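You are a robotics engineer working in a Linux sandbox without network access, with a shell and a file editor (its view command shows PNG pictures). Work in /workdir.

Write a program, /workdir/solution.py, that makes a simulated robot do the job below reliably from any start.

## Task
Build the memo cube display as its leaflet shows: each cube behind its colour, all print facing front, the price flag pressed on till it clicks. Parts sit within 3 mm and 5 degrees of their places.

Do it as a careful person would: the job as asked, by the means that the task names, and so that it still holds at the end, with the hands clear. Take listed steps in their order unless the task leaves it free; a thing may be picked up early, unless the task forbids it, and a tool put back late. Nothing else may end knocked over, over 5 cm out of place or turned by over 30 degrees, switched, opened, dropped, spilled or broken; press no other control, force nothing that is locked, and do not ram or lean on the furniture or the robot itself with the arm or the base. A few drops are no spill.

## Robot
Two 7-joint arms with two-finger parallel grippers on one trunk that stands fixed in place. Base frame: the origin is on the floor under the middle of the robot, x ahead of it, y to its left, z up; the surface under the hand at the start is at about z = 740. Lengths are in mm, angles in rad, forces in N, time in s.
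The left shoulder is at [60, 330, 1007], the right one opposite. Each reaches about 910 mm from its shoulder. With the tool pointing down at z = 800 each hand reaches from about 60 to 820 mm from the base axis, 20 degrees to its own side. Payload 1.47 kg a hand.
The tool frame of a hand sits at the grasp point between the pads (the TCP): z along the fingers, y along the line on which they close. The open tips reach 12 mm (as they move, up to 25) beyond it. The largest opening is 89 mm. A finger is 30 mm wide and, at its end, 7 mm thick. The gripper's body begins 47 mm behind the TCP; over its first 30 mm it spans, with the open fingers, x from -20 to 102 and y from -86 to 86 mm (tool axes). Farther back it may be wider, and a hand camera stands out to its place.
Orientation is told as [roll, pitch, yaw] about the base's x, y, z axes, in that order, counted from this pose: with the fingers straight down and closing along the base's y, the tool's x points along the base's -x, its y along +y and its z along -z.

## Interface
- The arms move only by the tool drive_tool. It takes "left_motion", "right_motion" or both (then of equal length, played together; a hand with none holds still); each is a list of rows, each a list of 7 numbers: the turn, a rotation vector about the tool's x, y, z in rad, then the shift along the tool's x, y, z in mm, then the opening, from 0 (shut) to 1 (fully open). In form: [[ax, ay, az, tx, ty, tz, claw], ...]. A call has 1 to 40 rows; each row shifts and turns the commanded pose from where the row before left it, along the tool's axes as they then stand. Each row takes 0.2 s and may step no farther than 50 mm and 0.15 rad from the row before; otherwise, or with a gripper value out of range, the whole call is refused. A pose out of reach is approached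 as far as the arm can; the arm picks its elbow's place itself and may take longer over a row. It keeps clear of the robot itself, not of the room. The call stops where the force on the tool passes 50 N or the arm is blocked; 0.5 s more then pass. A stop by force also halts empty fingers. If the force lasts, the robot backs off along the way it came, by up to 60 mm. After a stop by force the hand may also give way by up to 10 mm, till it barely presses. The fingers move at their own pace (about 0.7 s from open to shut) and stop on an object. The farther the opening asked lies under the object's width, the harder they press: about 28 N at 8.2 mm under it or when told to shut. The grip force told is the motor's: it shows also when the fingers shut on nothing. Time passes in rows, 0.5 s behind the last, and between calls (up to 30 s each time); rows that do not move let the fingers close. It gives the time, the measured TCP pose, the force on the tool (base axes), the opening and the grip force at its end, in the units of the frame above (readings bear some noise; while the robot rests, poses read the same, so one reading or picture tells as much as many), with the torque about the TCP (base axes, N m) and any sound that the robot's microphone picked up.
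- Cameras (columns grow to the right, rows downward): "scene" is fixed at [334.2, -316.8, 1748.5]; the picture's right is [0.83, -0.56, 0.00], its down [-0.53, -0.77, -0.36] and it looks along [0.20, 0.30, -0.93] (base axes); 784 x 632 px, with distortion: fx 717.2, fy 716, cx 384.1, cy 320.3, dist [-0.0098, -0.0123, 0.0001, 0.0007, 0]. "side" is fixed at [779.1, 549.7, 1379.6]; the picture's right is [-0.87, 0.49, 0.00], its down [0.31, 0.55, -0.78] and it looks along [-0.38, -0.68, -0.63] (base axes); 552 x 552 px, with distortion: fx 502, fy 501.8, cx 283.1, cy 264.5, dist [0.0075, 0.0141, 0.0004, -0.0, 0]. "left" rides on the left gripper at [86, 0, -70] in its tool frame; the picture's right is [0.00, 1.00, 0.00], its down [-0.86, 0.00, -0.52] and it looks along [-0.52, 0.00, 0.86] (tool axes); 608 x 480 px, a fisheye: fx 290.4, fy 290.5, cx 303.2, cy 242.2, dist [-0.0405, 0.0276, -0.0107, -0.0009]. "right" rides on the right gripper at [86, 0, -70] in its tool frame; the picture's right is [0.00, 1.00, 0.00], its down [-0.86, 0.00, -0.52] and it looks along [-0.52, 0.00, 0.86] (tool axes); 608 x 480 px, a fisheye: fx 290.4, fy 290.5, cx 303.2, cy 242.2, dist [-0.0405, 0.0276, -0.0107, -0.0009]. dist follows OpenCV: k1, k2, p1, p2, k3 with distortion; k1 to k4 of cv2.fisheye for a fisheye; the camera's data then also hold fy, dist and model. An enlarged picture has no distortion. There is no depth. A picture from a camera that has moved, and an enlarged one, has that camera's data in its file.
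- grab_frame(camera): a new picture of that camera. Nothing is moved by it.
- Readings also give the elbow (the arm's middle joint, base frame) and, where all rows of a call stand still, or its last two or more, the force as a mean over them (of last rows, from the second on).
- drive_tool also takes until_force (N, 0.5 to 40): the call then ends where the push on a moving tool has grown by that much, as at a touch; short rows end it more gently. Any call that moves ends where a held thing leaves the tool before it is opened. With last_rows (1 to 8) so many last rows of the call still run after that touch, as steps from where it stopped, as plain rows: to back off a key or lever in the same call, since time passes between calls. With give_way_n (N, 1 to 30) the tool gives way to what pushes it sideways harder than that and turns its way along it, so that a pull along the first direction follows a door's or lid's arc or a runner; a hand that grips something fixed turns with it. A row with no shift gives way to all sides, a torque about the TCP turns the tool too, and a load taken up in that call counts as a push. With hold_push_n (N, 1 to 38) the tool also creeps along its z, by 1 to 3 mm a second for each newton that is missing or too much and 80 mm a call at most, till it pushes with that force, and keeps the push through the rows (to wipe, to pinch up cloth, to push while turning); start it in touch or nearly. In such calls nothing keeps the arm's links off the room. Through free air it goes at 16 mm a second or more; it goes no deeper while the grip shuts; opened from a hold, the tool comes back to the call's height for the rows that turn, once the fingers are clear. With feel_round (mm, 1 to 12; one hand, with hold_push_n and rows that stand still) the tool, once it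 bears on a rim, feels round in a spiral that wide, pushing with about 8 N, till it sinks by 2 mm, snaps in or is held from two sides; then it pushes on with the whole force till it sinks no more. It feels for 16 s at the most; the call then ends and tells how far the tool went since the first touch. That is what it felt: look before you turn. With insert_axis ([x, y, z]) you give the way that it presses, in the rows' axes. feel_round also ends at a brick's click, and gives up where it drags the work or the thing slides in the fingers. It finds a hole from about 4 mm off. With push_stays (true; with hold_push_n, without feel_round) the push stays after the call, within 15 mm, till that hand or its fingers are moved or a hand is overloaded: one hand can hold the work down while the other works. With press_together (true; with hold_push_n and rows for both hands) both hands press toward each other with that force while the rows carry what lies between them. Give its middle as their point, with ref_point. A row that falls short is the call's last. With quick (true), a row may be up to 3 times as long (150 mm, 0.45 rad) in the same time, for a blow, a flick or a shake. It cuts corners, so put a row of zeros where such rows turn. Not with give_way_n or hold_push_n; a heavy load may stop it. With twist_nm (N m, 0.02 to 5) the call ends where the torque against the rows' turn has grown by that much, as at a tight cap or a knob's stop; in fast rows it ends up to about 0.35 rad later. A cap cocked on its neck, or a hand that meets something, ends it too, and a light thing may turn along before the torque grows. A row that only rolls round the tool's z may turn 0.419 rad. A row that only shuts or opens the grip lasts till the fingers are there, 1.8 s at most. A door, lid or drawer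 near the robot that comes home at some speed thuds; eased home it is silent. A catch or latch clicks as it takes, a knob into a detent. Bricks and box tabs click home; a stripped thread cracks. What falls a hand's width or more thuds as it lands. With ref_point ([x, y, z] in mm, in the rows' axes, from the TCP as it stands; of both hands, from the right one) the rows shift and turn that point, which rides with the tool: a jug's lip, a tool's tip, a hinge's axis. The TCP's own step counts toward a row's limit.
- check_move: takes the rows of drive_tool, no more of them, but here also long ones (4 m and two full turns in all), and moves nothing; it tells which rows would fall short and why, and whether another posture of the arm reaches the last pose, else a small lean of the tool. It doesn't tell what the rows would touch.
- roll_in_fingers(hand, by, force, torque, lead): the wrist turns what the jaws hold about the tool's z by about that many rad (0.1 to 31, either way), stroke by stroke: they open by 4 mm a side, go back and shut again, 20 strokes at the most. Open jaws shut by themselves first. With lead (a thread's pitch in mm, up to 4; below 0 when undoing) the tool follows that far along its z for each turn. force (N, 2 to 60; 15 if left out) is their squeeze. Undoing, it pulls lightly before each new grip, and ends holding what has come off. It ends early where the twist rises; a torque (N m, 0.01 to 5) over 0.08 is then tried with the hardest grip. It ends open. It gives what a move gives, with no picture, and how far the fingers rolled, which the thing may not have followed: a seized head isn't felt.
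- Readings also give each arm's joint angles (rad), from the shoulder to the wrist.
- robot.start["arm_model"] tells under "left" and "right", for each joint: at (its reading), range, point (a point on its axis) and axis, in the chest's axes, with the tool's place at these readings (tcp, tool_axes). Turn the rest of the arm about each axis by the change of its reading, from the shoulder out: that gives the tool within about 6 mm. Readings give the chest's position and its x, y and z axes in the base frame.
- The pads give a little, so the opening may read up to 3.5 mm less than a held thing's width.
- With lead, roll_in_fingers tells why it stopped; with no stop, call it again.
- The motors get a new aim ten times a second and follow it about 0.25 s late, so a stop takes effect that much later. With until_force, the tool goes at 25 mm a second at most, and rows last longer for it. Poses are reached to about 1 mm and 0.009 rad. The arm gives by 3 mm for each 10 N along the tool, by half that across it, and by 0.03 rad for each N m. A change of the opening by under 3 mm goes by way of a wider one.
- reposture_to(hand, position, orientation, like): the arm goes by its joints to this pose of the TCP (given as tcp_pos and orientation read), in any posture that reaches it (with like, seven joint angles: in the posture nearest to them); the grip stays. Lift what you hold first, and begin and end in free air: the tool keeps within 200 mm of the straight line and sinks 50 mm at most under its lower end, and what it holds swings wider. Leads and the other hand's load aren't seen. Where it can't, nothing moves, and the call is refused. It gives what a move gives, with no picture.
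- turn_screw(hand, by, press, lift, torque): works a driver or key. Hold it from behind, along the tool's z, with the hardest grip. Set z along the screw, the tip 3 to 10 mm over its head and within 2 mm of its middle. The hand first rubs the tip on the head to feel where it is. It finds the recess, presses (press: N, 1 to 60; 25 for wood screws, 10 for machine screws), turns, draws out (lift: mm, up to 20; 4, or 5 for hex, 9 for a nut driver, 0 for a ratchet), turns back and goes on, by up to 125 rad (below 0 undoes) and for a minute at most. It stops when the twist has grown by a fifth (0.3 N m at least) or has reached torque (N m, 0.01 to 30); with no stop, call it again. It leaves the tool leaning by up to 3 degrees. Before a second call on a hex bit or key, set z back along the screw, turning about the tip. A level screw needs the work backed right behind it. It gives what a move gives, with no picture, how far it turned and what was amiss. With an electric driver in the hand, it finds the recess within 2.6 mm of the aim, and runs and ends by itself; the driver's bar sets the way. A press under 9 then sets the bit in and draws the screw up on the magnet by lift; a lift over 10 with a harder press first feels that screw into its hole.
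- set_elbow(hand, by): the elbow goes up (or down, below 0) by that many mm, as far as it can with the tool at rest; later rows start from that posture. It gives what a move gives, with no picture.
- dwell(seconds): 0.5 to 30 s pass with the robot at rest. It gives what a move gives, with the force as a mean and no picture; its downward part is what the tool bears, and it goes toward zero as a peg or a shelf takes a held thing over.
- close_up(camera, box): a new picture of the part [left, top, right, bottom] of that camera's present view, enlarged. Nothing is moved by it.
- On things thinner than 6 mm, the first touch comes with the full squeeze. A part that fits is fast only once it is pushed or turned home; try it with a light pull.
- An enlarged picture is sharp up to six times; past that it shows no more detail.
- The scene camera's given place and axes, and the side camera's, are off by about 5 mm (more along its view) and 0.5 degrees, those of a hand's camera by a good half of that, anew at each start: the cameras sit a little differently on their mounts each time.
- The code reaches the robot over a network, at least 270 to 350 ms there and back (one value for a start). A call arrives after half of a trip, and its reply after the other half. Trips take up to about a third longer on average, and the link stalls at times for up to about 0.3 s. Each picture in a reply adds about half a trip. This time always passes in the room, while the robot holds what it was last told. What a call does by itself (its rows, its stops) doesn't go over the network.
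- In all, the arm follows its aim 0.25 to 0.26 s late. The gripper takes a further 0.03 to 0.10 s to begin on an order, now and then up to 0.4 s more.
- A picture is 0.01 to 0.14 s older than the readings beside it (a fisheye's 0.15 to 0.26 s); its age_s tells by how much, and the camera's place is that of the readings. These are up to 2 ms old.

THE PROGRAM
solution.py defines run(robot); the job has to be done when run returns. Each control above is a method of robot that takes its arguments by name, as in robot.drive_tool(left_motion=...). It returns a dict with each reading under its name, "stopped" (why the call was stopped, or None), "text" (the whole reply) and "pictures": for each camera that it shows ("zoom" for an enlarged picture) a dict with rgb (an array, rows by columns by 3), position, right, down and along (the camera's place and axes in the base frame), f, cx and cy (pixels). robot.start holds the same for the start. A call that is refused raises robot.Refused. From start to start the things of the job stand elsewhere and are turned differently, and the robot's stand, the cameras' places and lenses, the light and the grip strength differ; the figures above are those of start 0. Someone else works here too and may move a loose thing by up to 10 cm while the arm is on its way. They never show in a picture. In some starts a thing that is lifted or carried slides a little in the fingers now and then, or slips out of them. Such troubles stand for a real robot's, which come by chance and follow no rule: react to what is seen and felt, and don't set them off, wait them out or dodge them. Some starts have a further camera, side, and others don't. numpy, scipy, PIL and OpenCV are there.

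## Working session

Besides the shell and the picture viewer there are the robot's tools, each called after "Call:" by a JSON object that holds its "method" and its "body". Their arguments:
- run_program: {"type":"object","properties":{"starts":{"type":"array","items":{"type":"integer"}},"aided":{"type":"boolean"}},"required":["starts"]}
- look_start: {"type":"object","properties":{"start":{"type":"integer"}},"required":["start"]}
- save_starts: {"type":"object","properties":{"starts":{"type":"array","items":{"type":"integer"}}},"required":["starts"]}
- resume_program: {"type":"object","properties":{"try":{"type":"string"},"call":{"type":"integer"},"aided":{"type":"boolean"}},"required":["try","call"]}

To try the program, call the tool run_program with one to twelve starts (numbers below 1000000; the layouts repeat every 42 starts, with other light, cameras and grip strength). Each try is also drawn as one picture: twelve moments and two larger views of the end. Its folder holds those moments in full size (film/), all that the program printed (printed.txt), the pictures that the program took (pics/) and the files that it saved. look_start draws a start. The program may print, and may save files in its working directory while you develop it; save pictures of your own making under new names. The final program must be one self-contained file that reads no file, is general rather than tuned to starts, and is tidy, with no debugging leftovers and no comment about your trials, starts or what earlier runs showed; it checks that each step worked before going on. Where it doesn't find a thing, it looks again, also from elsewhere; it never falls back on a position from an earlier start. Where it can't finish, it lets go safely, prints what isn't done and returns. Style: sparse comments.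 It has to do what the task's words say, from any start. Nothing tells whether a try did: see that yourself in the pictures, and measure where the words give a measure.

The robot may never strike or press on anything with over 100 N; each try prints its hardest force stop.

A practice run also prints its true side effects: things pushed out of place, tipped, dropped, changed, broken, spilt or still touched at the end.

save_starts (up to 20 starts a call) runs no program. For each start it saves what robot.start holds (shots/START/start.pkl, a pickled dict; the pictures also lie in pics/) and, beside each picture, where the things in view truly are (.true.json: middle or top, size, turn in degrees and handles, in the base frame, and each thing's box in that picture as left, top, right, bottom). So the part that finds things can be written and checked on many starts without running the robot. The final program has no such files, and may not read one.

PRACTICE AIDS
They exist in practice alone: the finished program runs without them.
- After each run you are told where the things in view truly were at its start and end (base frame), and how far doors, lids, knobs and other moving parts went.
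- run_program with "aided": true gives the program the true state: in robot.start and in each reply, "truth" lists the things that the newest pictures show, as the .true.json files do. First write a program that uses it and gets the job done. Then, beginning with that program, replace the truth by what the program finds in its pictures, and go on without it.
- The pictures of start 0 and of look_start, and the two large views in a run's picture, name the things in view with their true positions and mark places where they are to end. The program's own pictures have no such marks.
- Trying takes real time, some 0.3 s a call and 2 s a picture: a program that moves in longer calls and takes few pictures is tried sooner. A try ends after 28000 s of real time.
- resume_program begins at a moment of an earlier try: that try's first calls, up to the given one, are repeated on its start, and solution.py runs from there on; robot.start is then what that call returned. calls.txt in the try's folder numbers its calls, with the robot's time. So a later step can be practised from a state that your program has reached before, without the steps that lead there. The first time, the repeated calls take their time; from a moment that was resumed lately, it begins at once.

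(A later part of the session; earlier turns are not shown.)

```bash
cd /workdir && ls && cat dev/build.sh && wc -l src/*.py && cat dev/drop.py
```

```text
dev
out
pics
runs
shots
solution.py
src
src_old1
src_old2
src_old3
src_old4
start0
#!/bin/bash
# build.sh [extra]: joins the parts for practice; build.sh final: without the practice lines
cd /workdir; cat src/[0-9]*.py dev/dbg.py > dev/sol.py
if [ "$1" == final ]; then cat src/[0-9]*.py | grep -vE '^\s*(for view in views: )?(dbg|dump)\(' > solution.py; else cat dev/sol.py $@ > solution.py; fi
python3 -m py_compile solution.py; rm -rf __pycache__
  244 src/10_geom.py
  263 src/20_view.py
  198 src/30_find.py
  270 src/40_rig.py
  118 src/50_ways.py
  289 src/60_bench.py
  431 src/70_job.py
 1813 total


# ---- development only: lets parts go on their way, to practise picking them up again
DROP = globals().get('DROP', ('divider', 'fence', 'cube', 'header', 'flag'))
_done = set()
_carry = Job.carry
def _dropping(self, arm, goal):
    kind = arm.load.name.split()[-1]
    rng = np.random.default_rng(int(abs(self.base[0, 3]) * 1000) + len(_done))
    if kind not in DROP or kind in _done or kind == 'divider' and len(self.placed) < int(self.base[1, 3]) % 3:
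        return _carry(self, arm, goal)
    _done.add(kind)
    follow = arm.follow
    def short(poses, **k):
        del arm.follow
        n = int(rng.integers(2, len(poses) - 1)) if rng.random() < 0.6 else int(rng.integers(2, min(6, len(poses) - 1)))
        rows, last = [], arm.aim
        for i, T in enumerate(poses[:min(n + 2, 40)]):
            step, last = inv(last) @ T, T
            rows.append([float(v) for v in (*rotvec(step), *step[:3, 3], (arm.opening if i < n else arm.span + 25) / OPEN)])
        start, name, arm.load = arm.aim, arm.load.name, None
        arm.rig.call('drive_tool', **{f'{arm.side}_motion': rows})
        arm.aim, back = last, (start - arm.pose)[:3, 3]
        dbg('DROPPED', name, n, len(poses), arm.pose[:3, 3].round())
        raise Astray(f'the {name} was let go', arm.pose[:3, 3] + unit(back) * min(norm(back), 60))
    arm.follow = short
    return _carry(self, arm, goal)
Job.carry = _dropping
def _step(self, shape, seat):
    for attempt in range(4):
        try:
            self.mount(shape, seat, drops_first=attempt % 2 == 1)
            dbg('DONE', shape.name)
            return self.add(shape, seat)
        except Trouble as trouble:
            dbg('TROUBLE', trouble)
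            if isinstance(trouble, Astray):
                self.drops[shape].append(trouble.spot)
            self.recover()
            if isinstance(trouble, Hopeless):
                break
    print('SKIPPED', shape.name); dbg('SKIPPED', shape.name)
    self.order = self.order or list(COLOURS)
Job.step = _step
def _find(self, shape, drops_first=False):
    T = next((T for T in itertools.islice(self.sightings(shape, drops_first), 3) if T is not None), None)
    if T is None:
        raise Hopeless(f'the {shape.name} was not found')
    return T
Job.find = _find
def _build(self):
    self.prepare()
    for x in (-PITCH, 0, PITCH):
        self.step(DIVIDER, pose((x, np.mean(SLOT_Y), SLOT_FLOOR), (0, 0, -PI / 2)))
    self.step(FENCE, SEATS[FENCE])
    for colour, x in list(zip(self.order, BAYS))[1:2]:
        self.step(CUBES[colour], shift(x, (FENCE_Y + 1.5 + BACK_Y) / 2, FLOOR))
    self.step(HEADER, SEATS[HEADER])
    self.step(FLAG, SEATS[FLAG])
    self.overview()
Job.build = _build
```

```bash
cd /workdir && cat src/10_geom.py src/20_view.py
```

```text
"""Builds the memo cube display: dividers, fence, cubes, header board, price flag."""
import collections
import contextlib
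import functools
import itertools

import cv2
import numpy as np
from numpy.linalg import inv
from scipy.spatial import ConvexHull
from scipy.spatial.transform import Rotation

PI = np.pi
UP = np.array([0.0, 0.0, 1.0])


# ---------------------------------------------------------------- poses

def pose(at=(0, 0, 0), turn=(0, 0, 0)):
    T = np.eye(4)
    T[:3, :3] = Rotation.from_rotvec(turn).as_matrix()
    T[:3, 3] = at
    return T


def shift(x=0.0, y=0.0, z=0.0):
    return pose((x, y, z))


def turn(x=0.0, y=0.0, z=0.0):
    return pose(turn=(x, y, z))


def apply(T, points):
    return np.asarray(points, float) @ T[:3, :3].T + T[:3, 3]


def rotvec(T):
    return Rotation.from_matrix(T[:3, :3]).as_rotvec()


def yaw_of(T):
    return np.arctan2(T[1, 0], T[0, 0])


def norm(v):
    return np.linalg.norm(v, axis=-1)


def unit(v):
    return v / np.maximum(norm(v), 1e-9)[..., None]


def wrap(angle):
    return (angle + PI) % (2 * PI) - PI


def level(T):
    return pose(T[:3, 3], (0, 0, yaw_of(T)))


def about(point, motion):
    return shift(*point) @ motion @ shift(*-np.asarray(point))


def between(A, B, share):
    D = inv(A) @ B
    return A @ pose(D[:3, 3] * share, rotvec(D) * share)


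def grid(*axes):
    return np.stack(np.meshgrid(*axes, indexing='ij'), -1).astype(float)


def apart(A, B):
    """Distance and angle between two poses."""
    D = inv(A) @ B
    return norm(D[:3, 3]), norm(rotvec(D))


# ---------------------------------------------------------------- shapes

def box(x0, x1, y0, y1, z0, z1):
    return np.array(list(itertools.product((x0, x1), (y0, y1), (z0, z1))), float)


def slab(outline, half=1.5):
    """A plate in the x-z plane; a third number gives a corner's own half thickness."""
    return np.array([(p[0], side * (p[2] if len(p) > 2 else half), p[1])
                     for p in outline for side in (-1, 1)], float)


class Shape:
    """A union of convex pieces, with sample points on its edges and faces; the real edges may be off by `play`."""

    def __init__(self, name, pieces, colours=(), step=2.0, play=0.4):
        self.name, self.pieces, self.colours, self.play = name, pieces, colours, play
        self.thickness = np.ptp(pieces[-1][:, 1])
        self.corners = np.vstack(pieces)
        self.low, self.high = self.corners.min(0), self.corners.max(0)
        self.middle, self.radius = (self.low + self.high) / 2, norm(self.high - self.low) / 2
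        hulls = [ConvexHull(p) for p in pieces]
        planes = [np.unique(h.equations.round(6), axis=0) for h in hulls]
        self.planes = np.vstack(planes)
        self.first = np.cumsum([0] + [len(p) for p in planes[:-1]])
        edges = np.vstack([self._edge_samples(h, step) for h in hulls])
        edges = edges[(self.depths(edges[:, :3]) < 0.1).sum(1) == 1]
        self.points, self.tangents, self.normal_a, self.normal_b = np.split(edges, 4, axis=1)
        self.sharp = (self.normal_a * self.normal_b).sum(1) < 0.6
        faces = np.vstack([self._face_samples(h, 2.5 * step) for h in hulls])
        faces = faces[self.depths(faces[:, :3] + 0.2 * faces[:, 3:]).min(1) > 0]
        self.skin, self.skin_normals = faces[:, :3], faces[:, 3:]

    @staticmethod
    def _edge_samples(hull, step):
        rows = []
        for i, corners in enumerate(hull.simplices):
            for k, j in enumerate(hull.neighbors[i]):
                a, b = hull.equations[i, :3], hull.equations[j, :3]
                if j > i and a @ b < 0.999:
                    p, q = hull.points[np.delete(corners, k)]
                    n = max(1, round(norm(q - p) / step))
                    rows += [[*(p + (q - p) * (m + 0.5) / n), *unit(q - p), *a, *b] for m in range(n)]
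        return np.array(rows)

    @staticmethod
    def _face_samples(hull, step):
        rows, rng = [], np.random.default_rng(0)
        for corners, plane in zip(hull.points[hull.simplices], hull.equations):
            area = norm(np.cross(corners[1] - corners[0], corners[2] - corners[0])) / 2
            for weights in rng.dirichlet((1, 1, 1), int(area / step ** 2 + rng.random())):
                rows.append([*(weights @ corners), *plane[:3]])
        return np.array(rows).reshape(-1, 6)

    def depths(self, points):
        """How far each point lies outside each piece (negative inside)."""
        return np.maximum.reduceat(points @ self.planes[:, :3].T + self.planes[:, 3], self.first, axis=1)

    def hides(self, points, eye, grow=-0.05):
        """Which points this shape hides from the eye; both in the shape's frame."""
        normals = self.planes[:, :3].astype(np.float32)
        start = points.astype(np.float32) @ normals.T + np.float32(self.planes[:, 3] - grow)
        change = np.float32(normals @ eye + self.planes[:, 3] - grow) - start
        at = -start / np.where(np.abs(change) < 1e-6, 1e-6, change)
        enter = np.maximum.reduceat(np.where(change < -1e-6, at, 0), self.first, axis=1)
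        leave = np.minimum.reduceat(np.where(change < -1e-6, 1, at), self.first, axis=1)
        return (np.maximum(enter, 0) < np.minimum(leave, 1)).any(1)


# Each part's frame: origin under its middle, x to the right and y to the back as seen from its front.
TABLE = 740.0
PITCH, FLOOR, RIM, SLOT_FLOOR = 55.55, 11.0, 35.0, 8.0
FENCE_Y, BACK_Y, HEADER_Y, SLOT_Y = -37.5, 16.6, 42.45, (-46.8, 24.0)
TAB_X, HEADER_TOP = 65.0, 115.0


def make_base():
    end, wall, front, back, foot = 118.5, 109.85, -52.0, 52.5, 3.0
    pieces = [box(-end, end, front, back, foot, SLOT_FLOOR), box(-wall, wall, front, SLOT_Y[0], SLOT_FLOOR, FLOOR),
              box(-wall, wall, SLOT_Y[1], HEADER_Y - 2, SLOT_FLOOR, RIM),
              box(-wall, wall, HEADER_Y + 2, back, SLOT_FLOOR, RIM)]
    sides = [-wall, -PITCH - 2, -PITCH + 2, -2, 2, PITCH - 2, PITCH + 2, wall]
    for x0, x1 in zip(sides[::2], sides[1::2]):
        pieces += [box(x0, x1, SLOT_Y[0], BACK_Y, SLOT_FLOOR, FLOOR), box(x0, x1, BACK_Y, SLOT_Y[1], SLOT_FLOOR, RIM)]
    for side in (-1, 1):
        pieces += [box(side * wall, side * end, front, FENCE_Y - 2, SLOT_FLOOR, RIM),
                   box(side * wall, side * end, FENCE_Y + 2, back, SLOT_FLOOR, RIM),
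                   box(side * 114.2, side * end, FENCE_Y - 2, FENCE_Y + 2, SLOT_FLOOR, RIM),
                   box(side * 100.5, side * wall, HEADER_Y - 2, HEADER_Y + 2, SLOT_FLOOR, RIM)]
    return Shape('base', pieces, ('white', 'grey'), 3.0)


def make_divider():
    """Its x runs from the back end to the notched front end."""
    return Shape('divider', [
        slab([(-33.7, 0, 0.6), (33.7, 0, 0.6), (35, 2), (35, 15), (-35, 15), (-35, 2)]),
        slab([(-35, 15), (24.5, 15), (24.5, 29), (22.5, 33), (-35, 33)]),
        slab([(28.5, 15), (35, 15), (35, 33), (30.5, 33), (28.5, 29)])], ('dark', 'grey'), 1.5)


def make_fence():
    sides = [-113.5, -PITCH - 2, -PITCH + 2, -2, 2, PITCH - 2, PITCH + 2, 113.5]
    pieces = [box(-113.5, 113.5, -1.5, 1.5, 12, 24)]
    for x0, x1 in zip(sides[::2], sides[1::2]):
        pieces.append(slab([(x0 + 1.6, 0), (x1 - 1.6, 0), (x1, 3), (x1, 12), (x0, 12), (x0, 3)]))
    return Shape('fence', pieces, ('dark', 'grey'))


def make_header():
    tab = slab([(-10, 0), (10, 0), (10, 7), (8.2, 10, 0.6), (-8.2, 10, 0.6), (-10, 7)]) + (TAB_X, 0, HEADER_TOP)
    board = slab([(-98.5, 0, 0.6), (98.5, 0, 0.6), (100, 2), (100, HEADER_TOP), (-100, HEADER_TOP), (-100, 2)])
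    return Shape('header', [board, tab], ('teal',), 2.5)


def make_flag():
    angles = np.linspace(-1.16, PI + 1.16, 24)
    return Shape('flag', [box(-16, 16, -9, 9, 0, 18),
                          slab([(24 * np.cos(a), 40 + 24 * np.sin(a)) for a in angles], 1.2)], ('orange',), 1.5)


BASE, DIVIDER, FENCE, HEADER, FLAG = make_base(), make_divider(), make_fence(), make_header(), make_flag()
COLOURS = ('yellow', 'blue', 'green', 'pink')
CUBES = {c: Shape(c + ' cube', [box(-25.3, 25.3, -25.3, 25.3, 0.2, 49.8)], (c,)) for c in COLOURS}
# The piece of its holder that hides a plate's foot, in the plate's frame.
HOLDERS = {shape: Shape('holder', [box(-half, half, side * 2, side * 19, -6, top) for side in (-1, 1)], step=6.0)
           for shape, half, top in ((DIVIDER, 27.5, 10), (FENCE, 85, 12), (HEADER, 85, 12))}
BAYS = (-83.45, -27.8, 27.8, 83.45)
SIGN = Shape('sign', HEADER.pieces + [piece + (TAB_X, 0, HEADER_TOP) for piece in FLAG.pieces])

# Where a part shows which way it faces: the notch, the patches, the lettering.
MARKS = {DIVIDER: grid(np.arange(21, 32, 0.4), [-1.6, 1.6], range(22, 27)),
         FENCE: grid(range(-108, 109, 2), [-1.6], [15, 17, 19]),
         HEADER: grid(range(-70, 71, 2), [-1.6], range(82, 104, 3)),
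         FLAG: grid(np.arange(-15, 15, 0.7), [-1.6], range(34, 47))}
MARKS = {shape: points.reshape(-1, 3) for shape, points in MARKS.items()}


def fingertip(width):
    """How far the tips reach beyond the TCP at this opening."""
    return np.sqrt(55.0 ** 2 - (width / 2 - 8.5) ** 2) - 29.6


@functools.lru_cache(None)
def hand_shape(width):
    """The gripper in its tool frame; the pads come first, the hand camera last."""
    tip, gap = fingertip(width), width / 2
    swing = gap * 0.8
    pads, links = [], []
    for side in (-1, 1):
        pads.append(box(-16, 16, side * gap, side * (gap + 6), tip - 42, tip))
        links += [box(-8.5, 8.5, side * (gap + 6), side * (gap + 13), tip - 44, tip - 8),
                  np.array([(x, side * y, z) for x in (-12, 12) for y, z in
                            [(gap + 1, tip - 42), (gap + 14, tip - 36), (gap + 23, tip - 51), (53 + swing, tip - 57 - swing / 3),
                             (53 + swing, tip - 66 - swing / 3), (45, -85), (8, -60)]])]
    body = [np.vstack([box(-20, 22, -53, 53, -47, -47), box(-22, 37, -53, 53, -125, -125)]),
            box(-46, -20, -20, 20, -118, -78), box(-45, 45, -45, 45, -290, -125),
            np.vstack([box(72, 102, -15, 15, -90, -58), box(25, 35, -6, 6, -118, -106)])]
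    return Shape('hand', pads + links + body, step=2.5)


@functools.lru_cache(None)
def fingers_shape(width):
    """The gripper as its own camera sees it."""
    return Shape('fingers', hand_shape(width).pieces[:7], step=20.0)


# ---------------------------------------------------------------- pictures

# Against the table's wood: log red/green, log blue/green, and the range of the log brightness.
TINTS = {'wood': [(0, 0, -0.5, 0.4), (0.07, -0.08, -0.8, 0.2), (-0.06, 0.08, 0, 0.4)],
         'white': [(-0.22, 0.3, 0.2, 1.2)],
         'grey': [(-0.22, 0.3, -0.3, 0)],
         'dark': [(-0.2, 0.27, -3, -0.5), (-0.1, 0.13, -3, -0.8)],
         'yellow': [(-0.16, -0.33, -0.4, 0.6), (-0.17, -0.12, 0.25, 0.8)],
         'blue': [(-0.55, 0.41, -0.2, 0.7)],
         'green': [(-0.39, 0.03, -0.3, 0.7)],
         'pink': [(0.22, 0.31, -0.3, 0.7), (0.02, 0.31, 0.4, 0.9)],
         'orange': [(0.45, -0.25, -0.9, 0.4), (0.3, -0.02, -0.6, 0.5), (0.5, -0.55, -0.9, 0.2)],
         'teal': [(-0.8, 0.26, -1.4, 0.1), (-0.5, 0.22, -1.2, -0.3)],
         'other': [(-0.6, 1.1, -1.5, 0.3), (1.0, 0.3, -1.5, 0.2), (0.6, 0.25, -1.5, -0.1), (-0.9, -0.3, -1.5, 0)]}


class Camera:
    """What a camera's pictures share: the lens, the correction of its place and how the wood looks."""

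    def __init__(self, name, picture):
        self.name, self.lens, self.mount = name, picture, np.eye(4)
        view = View(picture, self)
        table = grid(range(300, 760, 12), range(-460, 300, 12), [TABLE]).reshape(-1, 3)
        self.wood = np.median(np.log(sample(view.smooth(1), view.project(table[view.sees(table)])) + 4), axis=0)


class View:
    def __init__(self, picture, camera):
        self.camera = camera
        self.rgb = np.asarray(picture['rgb'])
        self.height, self.width = self.rgb.shape[:2]
        self.stated = np.eye(4)
        axes = np.column_stack([picture['right'], picture['down'], picture['along']])
        self.stated[:3, :3] = Rotation.from_matrix(axes).as_matrix()
        self.stated[:3, 3] = picture['position']
        self.focal = np.array([picture['f'], picture.get('fy', picture['f'])], float)
        self.centre = np.array([picture['cx'], picture['cy']], float)
        self.model, self.dist = picture.get('model'), np.array(picture.get('dist', ()), float)
        self.blockers = []
        self._smooth = {}

    @property
    def pose(self):
        return self.stated @ self.camera.mount

    @property
    def eye(self):
        return self.pose[:3, 3]

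    def pixels(self, local):
        side = np.maximum(norm(local[..., :2]), 1e-9)[..., None]
        if self.model == 'fisheye':
            angle = np.arctan2(side, local[..., 2:])
            flat = local[..., :2] / side * angle * np.polyval([*self.dist[::-1], 1], np.minimum(angle, 1.4) ** 2)
        else:
            flat = local[..., :2] / np.maximum(local[..., 2:], 1e-3)
            if self.model:
                r2 = np.minimum((flat ** 2).sum(-1, keepdims=True), 1.5)
                flat = flat * (1 + self.dist[0] * r2 + self.dist[1] * r2 ** 2)
        return flat * self.focal + self.centre

    def project(self, points):
        return self.pixels(apply(inv(self.pose), points))

    def rays(self, pixels):
        flat = (np.asarray(pixels, float) - self.centre) / self.focal
        size = np.maximum(norm(flat), 1e-9)[..., None]
        ideal = size.copy()
        if self.model:
            terms = [*self.dist[::-1], 1] if self.model == 'fisheye' else [self.dist[1], self.dist[0], 1]
            for _ in range(5):
                ideal = size / np.polyval(terms, np.minimum(ideal, 1.4) ** 2)
        angle = ideal if self.model == 'fisheye' else np.arctan(ideal)
        return np.concatenate([flat / size * np.sin(angle), np.cos(angle)], -1) @ self.pose[:3, :3].T

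    def on_level(self, pixels, z):
        rays = self.rays(pixels)
        return self.eye + rays * ((z - self.eye[2]) / np.minimum(rays[..., 2], -1e-3))[..., None]

    def inside(self, pixels, margin=3):
        ok = ((pixels >= margin) & (pixels < np.array([self.width, self.height]) - 1 - margin)).all(-1)
        if self.model == 'fisheye':
            ok &= norm((pixels - self.centre) / self.focal) < 1.0
        return ok

    def scale(self, point):
        """Pixels to the millimetre at that point."""
        across = self.pose[:3, 0]
        return norm(self.project(point + across) - self.project(point))

    def smooth(self, sigma):
        sigma = round(2 * sigma) / 2
        if sigma not in self._smooth:
            self._smooth[sigma] = cv2.GaussianBlur(self.rgb.astype(np.float32), (0, 0), sigma)
        return self._smooth[sigma]

    def tints(self):
        d = np.log(self.smooth(1) + 4) - self.camera.wood
        red, blue, light = d[..., 0] - d[..., 1], d[..., 2] - d[..., 1], d.mean(-1)
        return np.argmin([np.min([(red - r) ** 2 + (blue - b) ** 2 + 0.3 * (light - light.clip(low, high)) ** 2
                                  for r, b, low, high in kinds], axis=0) for kinds in TINTS.values()], axis=0)

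    def mask(self, colours):
        return np.isin(self.tints, [list(TINTS).index(c) for c in colours]).astype(np.float32)

    def shows(self, colours, points):
        """How far each point lies on one of these colours, 0 to 1."""
        return sample(self.mask(colours), self.project(points))

    def sees(self, points, others=(), margin=-0.05):
        """Which points lie in the picture and are hidden neither by a hand nor by the other things."""
        ok, sight = self.inside(self.project(points)), unit(points - self.eye)
        for shape, T, grow in self.blockers + [(s, T, margin) for s, T in others]:
            toward = apply(T, shape.middle) - self.eye
            near = ok & (norm(np.cross(sight, toward)) < shape.radius + 2 * grow)
            if near.any():
                ok[near] = ~shape.hides(apply(inv(T), points[near]), apply(inv(T), self.eye), grow)
        return ok


def sample(image, pixels):
    flat = np.asarray(pixels, np.float32).reshape(-1, 2)
    rows = len(flat) // 1024 + 1
    grid = np.zeros((rows * 1024, 2), np.float32)
    grid[:len(flat)] = flat
    out = cv2.remap(image, grid.reshape(rows, 1024, 2), None, cv2.INTER_LINEAR, borderMode=cv2.BORDER_REPLICATE)
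    return out.reshape(rows * 1024, *image.shape[2:])[:len(flat)].reshape(*np.shape(pixels)[:-1], *image.shape[2:])


class Outline:
    """The edges of a posed shape that one view shows."""

    def __init__(self, view, shape, T, others=()):
        self.view = view
        sight = unit(apply(inv(T), view.eye) - shape.points)
        a, b = (shape.normal_a * sight).sum(1), (shape.normal_b * sight).sum(1)
        rim = a * b <= 0
        ok = (rim | shape.sharp) & (np.maximum(a, b) > 0.02) & (np.abs((shape.tangents * sight).sum(1)) < 0.97)
        ok[ok] = view.sees(apply(T, shape.points[ok]), [(shape, T), *others])
        self.points, self.rim, self.count = shape.points[ok], rim[ok], int(ok.sum())
        world = apply(T, self.points)
        self.pixels = view.project(world)
        self.along = unit(view.project(world + 0.1 * shape.tangents[ok] @ T[:3, :3].T) - self.pixels)
        self.across = self.along[:, ::-1] * [1, -1]
        outward = view.project(world + 0.1 * (shape.normal_a + shape.normal_b)[ok] @ T[:3, :3].T) - self.pixels
        self.across *= np.where((outward * self.across).sum(1) < 0, -1, 1)[:, None]
        self.scale = view.scale(apply(T, shape.middle))

    def strength(self, offsets, sigma):
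        """How strong an edge the picture has at these offsets across each sample."""
        at = self.pixels[:, None] + offsets[:, None] * self.across[:, None]
        image, step = self.view.smooth(sigma), 0.8 * sigma * self.across[:, None]
        slope = sum(sample(image, at + step + t * self.along[:, None]) - sample(image, at - step + t * self.along[:, None])
                    for t in (-2, 0, 2))
        level = sample(self.view.smooth(5), self.pixels).mean(-1) + 20
        return np.sqrt((slope ** 2).mean(-1)) / (3 * level[:, None])

    def border(self, offsets):
        """How plainly the shape's own colour ends at these offsets across each sample of its silhouette."""
        def tint(offsets):
            d = np.log(sample(self.view.smooth(1), self.pixels[:, None] + offsets[:, None] * self.across[:, None]) + 4)
            return np.stack([d[..., 0] - d[..., 1], d[..., 2] - d[..., 1], 0.3 * d.mean(-1)], -1)

        own = np.median(tint(np.linspace(-30, -14, 5) * self.scale).reshape(-1, 3), axis=0)
        inner, outer = (np.exp(-(norm(tint(offsets + mm * self.scale) - own) / 0.2) ** 2) for mm in (-1.7, 1.7))
        return np.maximum(inner - outer, 0) * self.rim[:, None]

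    def match(self, reach):
        """For each sample, the offset (px) to the likeliest edge within reach (mm), and its weight."""
        reach = max(reach * self.scale, 2.0)
        offsets = np.arange(-np.ceil(reach) - 1, np.ceil(reach) + 1.1, 0.5)
        g = self.strength(offsets, 1.0)
        left, mid, right = g[:, :-2], g[:, 1:-1], g[:, 2:]
        merit = np.where((mid >= left) & (mid > right) & (mid > 0.025),
                         mid / (mid + 0.15) * np.exp(-(offsets[1:-1] / reach) ** 2), 0)
        rows, best = np.arange(self.count), merit.argmax(1)
        l, m, r = left[rows, best], mid[rows, best], right[rows, best]
        found = offsets[1:-1][best] + 0.25 * (l - r) / np.minimum(l - 2 * m + r, -1e-6)
        valid = merit[rows, best] > 0
        return np.where(valid, found, 0), valid * m / (m + 0.08)


def nudge(values):
    """A small motion: three shifts in mm, three turns in hundredths of a radian."""
    return pose(values[:3], np.asarray(values[3:]) / 100)


def slopes(outline, place, count):
    """How the samples move across their edges (px) with each number that `place` takes."""
    at = [outline.view.pixels(apply(place(step), outline.points)) for step in np.eye(count + 1, count) * 0.01]
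    return np.array([((p - at[-1]) * outline.across).sum(1) / 0.01 for p in at[:-1]]).T


def search(shape, T, views, span, others=(), frame=None, by_colour=False):
    """The pose within +-span (a nudge in `frame`, at most three of it free) that best meets the pictures' edges."""
    frame = T if frame is None else frame
    held = inv(frame) @ T
    outlines = [o for o in (Outline(v, shape, T, others) for v in views) if o.count > 10]
    if not outlines:
        return T
    lever = norm(apply(held, shape.corners)).max() / 100
    fine = max(0.7, 1 / max(o.scale for o in outlines), max(span[:3]) / 14)
    steps = [np.linspace(-s, s, 2 * min(14, int(np.ceil(s * (lever if i > 2 else 1) / fine))) + 1)
             for i, s in enumerate(span)]
    tries = grid(*steps).reshape(-1, 6).astype(np.float32)
    score = np.zeros(len(tries))
    for o in outlines:
        some = slice(None, None, 1 + o.count // 350)
        J = slopes(o, lambda x: inv(o.view.pose) @ frame @ nudge(x) @ held, 6)[some].astype(np.float32)
        moves = np.rint(J @ tries.T).astype(int)
        most = min(np.abs(moves).max(), 300)
        offsets = np.arange(-most, most + 1.0)
        g = o.strength(offsets, float(np.clip(0.45 * fine * o.scale, 1, 3)))[some]
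        g = g / (g + 0.2)
        if by_colour:
            g = 0.5 * g + o.border(offsets)[some]
        score += np.take_along_axis(g, np.clip(moves + most, 0, 2 * most), 1).sum(0) * some.step
    score *= 1 - 0.03 * ((tries / np.maximum(span, 1e-6)) ** 2).sum(1)
    return frame @ nudge(tries[score.argmax()]) @ held


def fit(shape, T, views, slack, others=(), frame=None, reach=2.0, cameras=()):
    """Fits the shape's edges; slack is the spread allowed to each number of a nudge in `frame`.

    The mounts of the named cameras are fitted along. Returns the pose and the share of its edges that were found.
    """
    frame = T if frame is None else frame
    held = inv(frame) @ T
    before = [c.mount for c in cameras]
    stiffness = np.diag(1 / np.maximum([*slack, *[4, 4, 4, 0.8, 0.8, 0.8] * len(cameras)], 1e-3) ** 2)
    x, support = np.zeros(len(stiffness)), 0.0

    def mount(camera, x):
        if camera not in cameras:
            return camera.mount
        i = cameras.index(camera)
        return before[i] @ nudge(x[6 + 6 * i:12 + 6 * i])

    for now in np.geomspace(reach, 1.75 * shape.play, 5 if reach <= 2 else 9):
        rows = []
        for view in views:
            o = Outline(view, shape, T, others)
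            if o.count > 5:
                J = slopes(o, lambda d: inv(view.stated @ mount(view.camera, x + d)) @ frame @ nudge((x + d)[:6]) @ held,
                           len(x))
                rows.append(np.column_stack([J, *o.match(now), np.full((o.count, 2), (o.scale, min(1, 100 / o.count)))]))
        if not rows:
            return T, 0.0
        rows = np.vstack(rows)
        J, (offset, weight, scale, share) = rows[:, :-4], rows[:, -4:].T
        step = np.zeros(len(x))
        for _ in range(5):
            w = share * weight / (1 + ((offset - J @ step) / np.maximum(0.45 * now * scale, 0.8)) ** 2) ** 2
            step = np.linalg.solve((J.T * w) @ J + stiffness, (J.T * w) @ offset - stiffness @ x)
        x += step
        T = frame @ nudge(x[:6]) @ held
        for camera in cameras:
            camera.mount = mount(camera, x)
        support = np.mean((weight > 0.3) & (np.abs(offset - J @ step) < np.maximum(shape.play * scale, 0.8)))
    return T, support
```

```bash
cd /workdir && cat src/30_find.py
```

```text
# ---------------------------------------------------------------- finding things

CELL, INK = 2.0, 0.18
WORKPLACE = np.array([(250, -580), (830, 470)])


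def silhouette(shape, T, eye):
    """The outline that a posed shape covers on the table, as seen from the eye."""
    corners = apply(T, shape.corners)
    if corners[:, 2].min() > TABLE + 4:
        corners[:, 2] = corners[:, 2].clip(TABLE + 18)
    sight = corners - eye
    flat = eye[:2] + sight[:, :2] * ((TABLE - eye[2]) / np.minimum(sight[:, 2], -40))[:, None]
    return cv2.convexHull(flat.astype(np.float32))[:, 0]


def locate(view, shape, rest, others=(), near=None, radius=130.0):
    """Where the view may show this shape, lying as `rest` up to a turn about the vertical: (score, pose), best first."""
    size = 2 * shape.radius
    low, high = WORKPLACE if near is None else (near[:2] - radius, near[:2] + radius)
    origin = np.floor(low - 1.5 * size)
    table = grid(*[np.arange(a, b + 1.5 * size, CELL) for a, b in zip(origin, high)], [TABLE])[:, :, 0]
    coarse = table[::3, ::3]
    seen = view.sees(coarse.reshape(-1, 3), others, 3.0).reshape(coarse.shape[:2]).astype(np.float32)
    seen = cv2.erode(cv2.resize(seen, table.shape[1::-1]), np.ones((3, 3)))
    wood = view.shows(['wood'], table)
    beyond = cv2.blur((1 - wood) * view.inside(view.project(table)), (85, 85)) > 0.8
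    beyond = cv2.dilate(beyond.astype(np.uint8), np.ones((61, 61))) * (cv2.blur(wood, (25, 25)) < 0.7)
    own = view.shows(shape.colours, table) * seen * (1 - beyond)
    inner = cv2.dilate(0.6 * own + (0.4 - 1.4 * wood) * seen * (1 - beyond), np.ones((2, 2)))
    maps = np.dstack([inner, wood * seen - own + 0.4 * (1 - seen)]).astype(np.float32)
    rest = shift(*-apply(rest, shape.middle) * (1, 1, 0)) @ rest
    gain = 1 - (apply(rest, shape.middle)[2] - TABLE) / (view.eye[2] - TABLE)

    def match(at, yaw, slack):
        T = shift(*at) @ turn(z=yaw) @ rest
        outline = (silhouette(shape, T, view.eye) - origin) / CELL
        first, last = np.floor(outline.min(0)).astype(int) - 5, np.ceil(outline.max(0)).astype(int) + 6
        if (first < slack).any() or (last + slack > maps.shape[:2]).any():
            return -1.0, at, yaw
        mask = np.zeros(last - first, np.uint8)
        cv2.fillConvexPoly(mask, np.rint((outline - first)[:, ::-1] * 16).astype(np.int32), 1, cv2.LINE_8, 4)
        away = cv2.distanceTransform(1 - mask, cv2.DIST_L2, 3)
        ring = (away > 1.2) & (away < 4)
        template = np.dstack([mask / mask.sum(), ring / ring.sum()]).astype(np.float32) / 2
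        window = maps[first[0] - slack:last[0] + slack, first[1] - slack:last[1] + slack]
        _, score, _, (column, row) = cv2.minMaxLoc(cv2.matchTemplate(window, template, cv2.TM_CCORR))
        return score, at + (np.array([row, column]) - slack) * CELL * gain, yaw

    by_wood = cv2.blur(wood * seen, (int(size * 0.6) // 2 + 8,) * 2) > 0.15
    spots = view.eye[:2] + (table[(own > 0.5) & by_wood][:, :2] - view.eye[:2]) * gain
    spots = spots[((spots > low) & (spots < high)).all(1)]
    step = 30 + size / 8
    cells, counts = np.unique(np.rint(spots / step), axis=0, return_counts=True)
    turns = np.linspace(0, PI, int(size / 5), endpoint=False)
    rough = [max((match(cell * step, yaw, int(step / CELL * 0.8)) for yaw in turns), key=lambda m: m[0])
             for cell in cells[counts >= 3]]
    found = []
    for score, at, yaw in sorted(rough, key=lambda m: -m[0])[:12]:
        for span in (turns[1], turns[1] / 3):
            score, at, yaw = max((match(at, yaw + d, 4) for d in np.linspace(-span, span, 7)), key=lambda m: m[0])
        found.append((score, shift(*at) @ turn(z=yaw) @ rest))
    found.sort(key=lambda f: -f[0])
    return [(score, T) for i, (score, T) in enumerate(found)
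            if all(norm(T[:2, 3] - U[:2, 3]) > 22 for _, U in found[:i])]


def table_under(view):
    """The spot of the table behind every third pixel."""
    return view.on_level(grid(range(0, view.height, 3), range(0, view.width, 3))[..., ::-1], TABLE)


def unexplained(view, colours, known):
    """The pixels of these colours that belong to no known thing."""
    spots, mask = table_under(view), 0
    flat = spots.reshape(-1, 3)
    near = ((flat[:, :2] > WORKPLACE[0]) & (flat[:, :2] < WORKPLACE[1] + 40)).all(1)
    for colour in colours:
        free = near & view.sees(flat, [thing for thing in known if colour in thing[0].colours], 2.0)
        mask = mask + view.mask([colour]) * cv2.resize(np.float32(free.reshape(spots.shape[:2])), (view.width, view.height))
    return mask


def tumbled(views, shape, spot, known):
    """Poses near the spot, turned any way, in which the shape's outline holds its colours in all views; best first."""
    rng, centre, some = np.random.default_rng(0), shape.skin.mean(0), slice(None, None, len(shape.points) // 70)
    points, a, b = shape.points[some] - centre, shape.normal_a[some], shape.normal_b[some]
    masks = [unexplained(view, shape.colours, known) for view in views]

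    def rate(at, turns, blur):
        R, scores = turns.as_matrix(), []
        for view, mask in zip(views, masks):
            image = cv2.GaussianBlur(mask, (0, 0), 0.7 * blur * view.scale(spot))
            sight = np.einsum('nji,nj->ni', R, view.eye - at)[:, None] - points
            rim = (sight * a).sum(-1) * (sight * b).sum(-1) < 0
            inner, outer = (sample(image, view.project(at[:, None] + (points + d * (a + b)) @ R.transpose(0, 2, 1)))
                            for d in (-blur, blur))
            scores.append(((1.3 * inner - outer) * rim).sum(1) / np.maximum(rim.sum(1), 1))
        sunk = TABLE - 2 - at[:, 2] - (R[:, 2] @ points.T).min(1)
        return np.mean(scores, axis=0) - sunk.clip(0) / 30

    cells = grid(*[np.arange(-190, 191, 5)] * 2, np.arange(2, 100, 5)).reshape(-1, 3) + (*spot[:2], TABLE)
    weights = np.prod([0.02 + sample(cv2.blur(mask, (7, 7)), view.project(cells)) for view, mask in zip(views, masks)], 0)
    at = cells[rng.choice(len(cells), 12000, p=weights / weights.sum(dtype=float))]
    turns = Rotation.random(len(at), 0).as_matrix()
    flat = Rotation.from_euler('xz', np.column_stack([rng.integers(0, 4, 6000) * PI / 2, rng.uniform(-PI, PI, 6000)]))
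    turns = Rotation.from_matrix(np.vstack([turns[:6000], flat.as_matrix()]))
    for kept, stride in zip(np.geomspace(400, 40, 16).astype(int), np.geomspace(8, 1, 16)):
        blur = max(2.0, 0.7 * stride)
        best = np.argsort(-rate(at, turns, blur))[:kept].repeat(14)
        moved = np.arange(len(best))[:, None] % 14 > 0
        at = at[best] + moved * rng.normal(0, 0.7 * stride, (len(best), 3))
        turns = turns[best] * Rotation.from_rotvec(moved * rng.normal(0, stride, (len(best), 3)) / np.sqrt(
            (points ** 2).sum(1).mean() - (points ** 2).mean(0)) * 0.7)
        best = rate(at, turns, blur).reshape(-1, 14).argmax(1) + 14 * np.arange(len(best) // 14)
        at, turns = at[best], turns[best]
    scores = rate(at, turns, 2.0)
    found = [(scores[i], pose(at[i], turns[i].as_rotvec()) @ shift(*-centre)) for i in np.argsort(-scores)]
    return [(score, T) for i, (score, T) in enumerate(found)
            if all(shape.depths(apply(inv(U) @ T, shape.corners)).min(1).mean() > 5 for _, U in found[:i])]


def colours_at(views, shape, T, points, others):
    """The log colours, against the wood, of these points of a posed shape, from the view that shows most of them."""
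    world = apply(T, points)
    square = [abs(unit(apply(inv(T), view.eye) - shape.middle)[1]) for view in views]
    seen = [view.sees(world, [(shape, T), *others]) & (cos > 0.22) for cos, view in zip(square, views)]
    best = np.argmax([some.sum() * cos ** 2 for some, cos in zip(seen, square)])
    view = views[best]
    return np.log(sample(view.smooth(1), view.project(world))[seen[best]] + 4) - view.camera.wood


def label_ink(views, cube, T, others):
    """How much ink lies where the label's bold line belongs, for each quarter turn of the cube; nothing if unseen."""
    world = apply(T, grid(np.linspace(-22, 22, 111), np.linspace(-22, 22, 111), [50.1])[:, :, 0])
    ink, weight = 0, 1e-6
    for view in views:
        light = np.log(sample(view.smooth(0.5), view.project(world)).max(-1) + 4)
        seen = view.sees(world.reshape(-1, 3), [(cube, T), *others]).reshape(light.shape)
        seen = seen * max(0, unit(view.eye - world[55, 55]) @ T[:3, 2] - 0.2)
        ink, weight = ink + cv2.morphologyEx(light, cv2.MORPH_BLACKHAT, np.ones((9, 9))) * seen, weight + seen
    return np.array([np.rot90(ink / weight, -quarters)[15:96, 58:73].mean() for quarters in range(4)])


def label_side(cube, T, views, others):
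    """The cube's pose with z through its label or, if none shows, through the side that shows least."""
    faces = [T @ about(cube.middle, turn(*PI / 2 * np.array(axis)))
             for axis in ((0, 0, 0), (1, 0, 0), (2, 0, 0), (3, 0, 0), (0, 1, 0), (0, 3, 0))]
    inks = [label_ink(views, cube, U, others).max() for U in faces]
    dbg('label', np.round(inks, 2), np.round([U[2, 2] for U in faces], 2))
    if max(inks) > INK:
        return faces[np.argmax(inks)]
    return faces[np.argmin([ink + (abs(U[2, 2]) > 0.7) for ink, U in zip(inks, faces)])]


def facing(shape, T, views, others):
    """The pose turned so that the print (or the notch) lies where the shape has it."""
    if shape in CUBES.values():
        scores = label_ink(views, shape, T, others)
    else:
        seen = [colours_at(views, shape, U, MARKS[shape], others) for U in (T, T @ turn(z=PI))]
        scores = [marks.std(0).max() if len(marks) > len(MARKS[shape]) / 5 else 0.2 for marks in seen]
    dbg('facing', shape.name, np.round(scores, 2))
    return T @ turn(z=2 * PI * np.argmax(scores) / len(scores))


def patch_colours(T, views, others):
    """The colours on the fence, from left to right; None if they aren't plain to see."""
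    misses = []
    for x in BAYS:
        seen = colours_at(views, FENCE, T, grid(np.arange(x - 14, x + 14), [-1.6], [15, 16.5, 18]).reshape(-1, 3), others)
        if len(seen) < 10:
            return None
        red, green, blue = np.median(seen, axis=0)
        misses.append([np.hypot(red - green - TINTS[c][0][0], blue - green - TINTS[c][0][1]) for c in COLOURS])
    order = min(itertools.permutations(range(4)), key=lambda p: np.choose(p, np.transpose(misses)).sum())
    dbg('patches', order, np.round(np.array(misses, float), 2).tolist())
    return [COLOURS[i] for i in order] if np.choose(order, np.transpose(misses)).mean() < 0.3 else None


class FreeSpace:
    """What the pictures prove of the room between the known things."""

    def __init__(self, views, known):
        self.maps = []
        for view in views:
            spots = table_under(view)
            flat = spots.reshape(-1, 3)
            explained = (view.sees(flat) & ~view.sees(flat, known, 4.0)).reshape(spots.shape[:2]).astype(np.uint8)
            free = cv2.resize(explained, (view.width, view.height), interpolation=cv2.INTER_NEAREST) | (view.tints == 0)
            self.maps.append((view, cv2.distanceTransform(free, cv2.DIST_L2, 3)))

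    def room(self, points):
        """The least distance that each point can have from anything unknown."""
        return np.max([sample(away, view.project(points)) * view.inside(view.project(points))
                       * norm(points - view.eye) / view.focal[0] for view, away in self.maps], axis=0)
```

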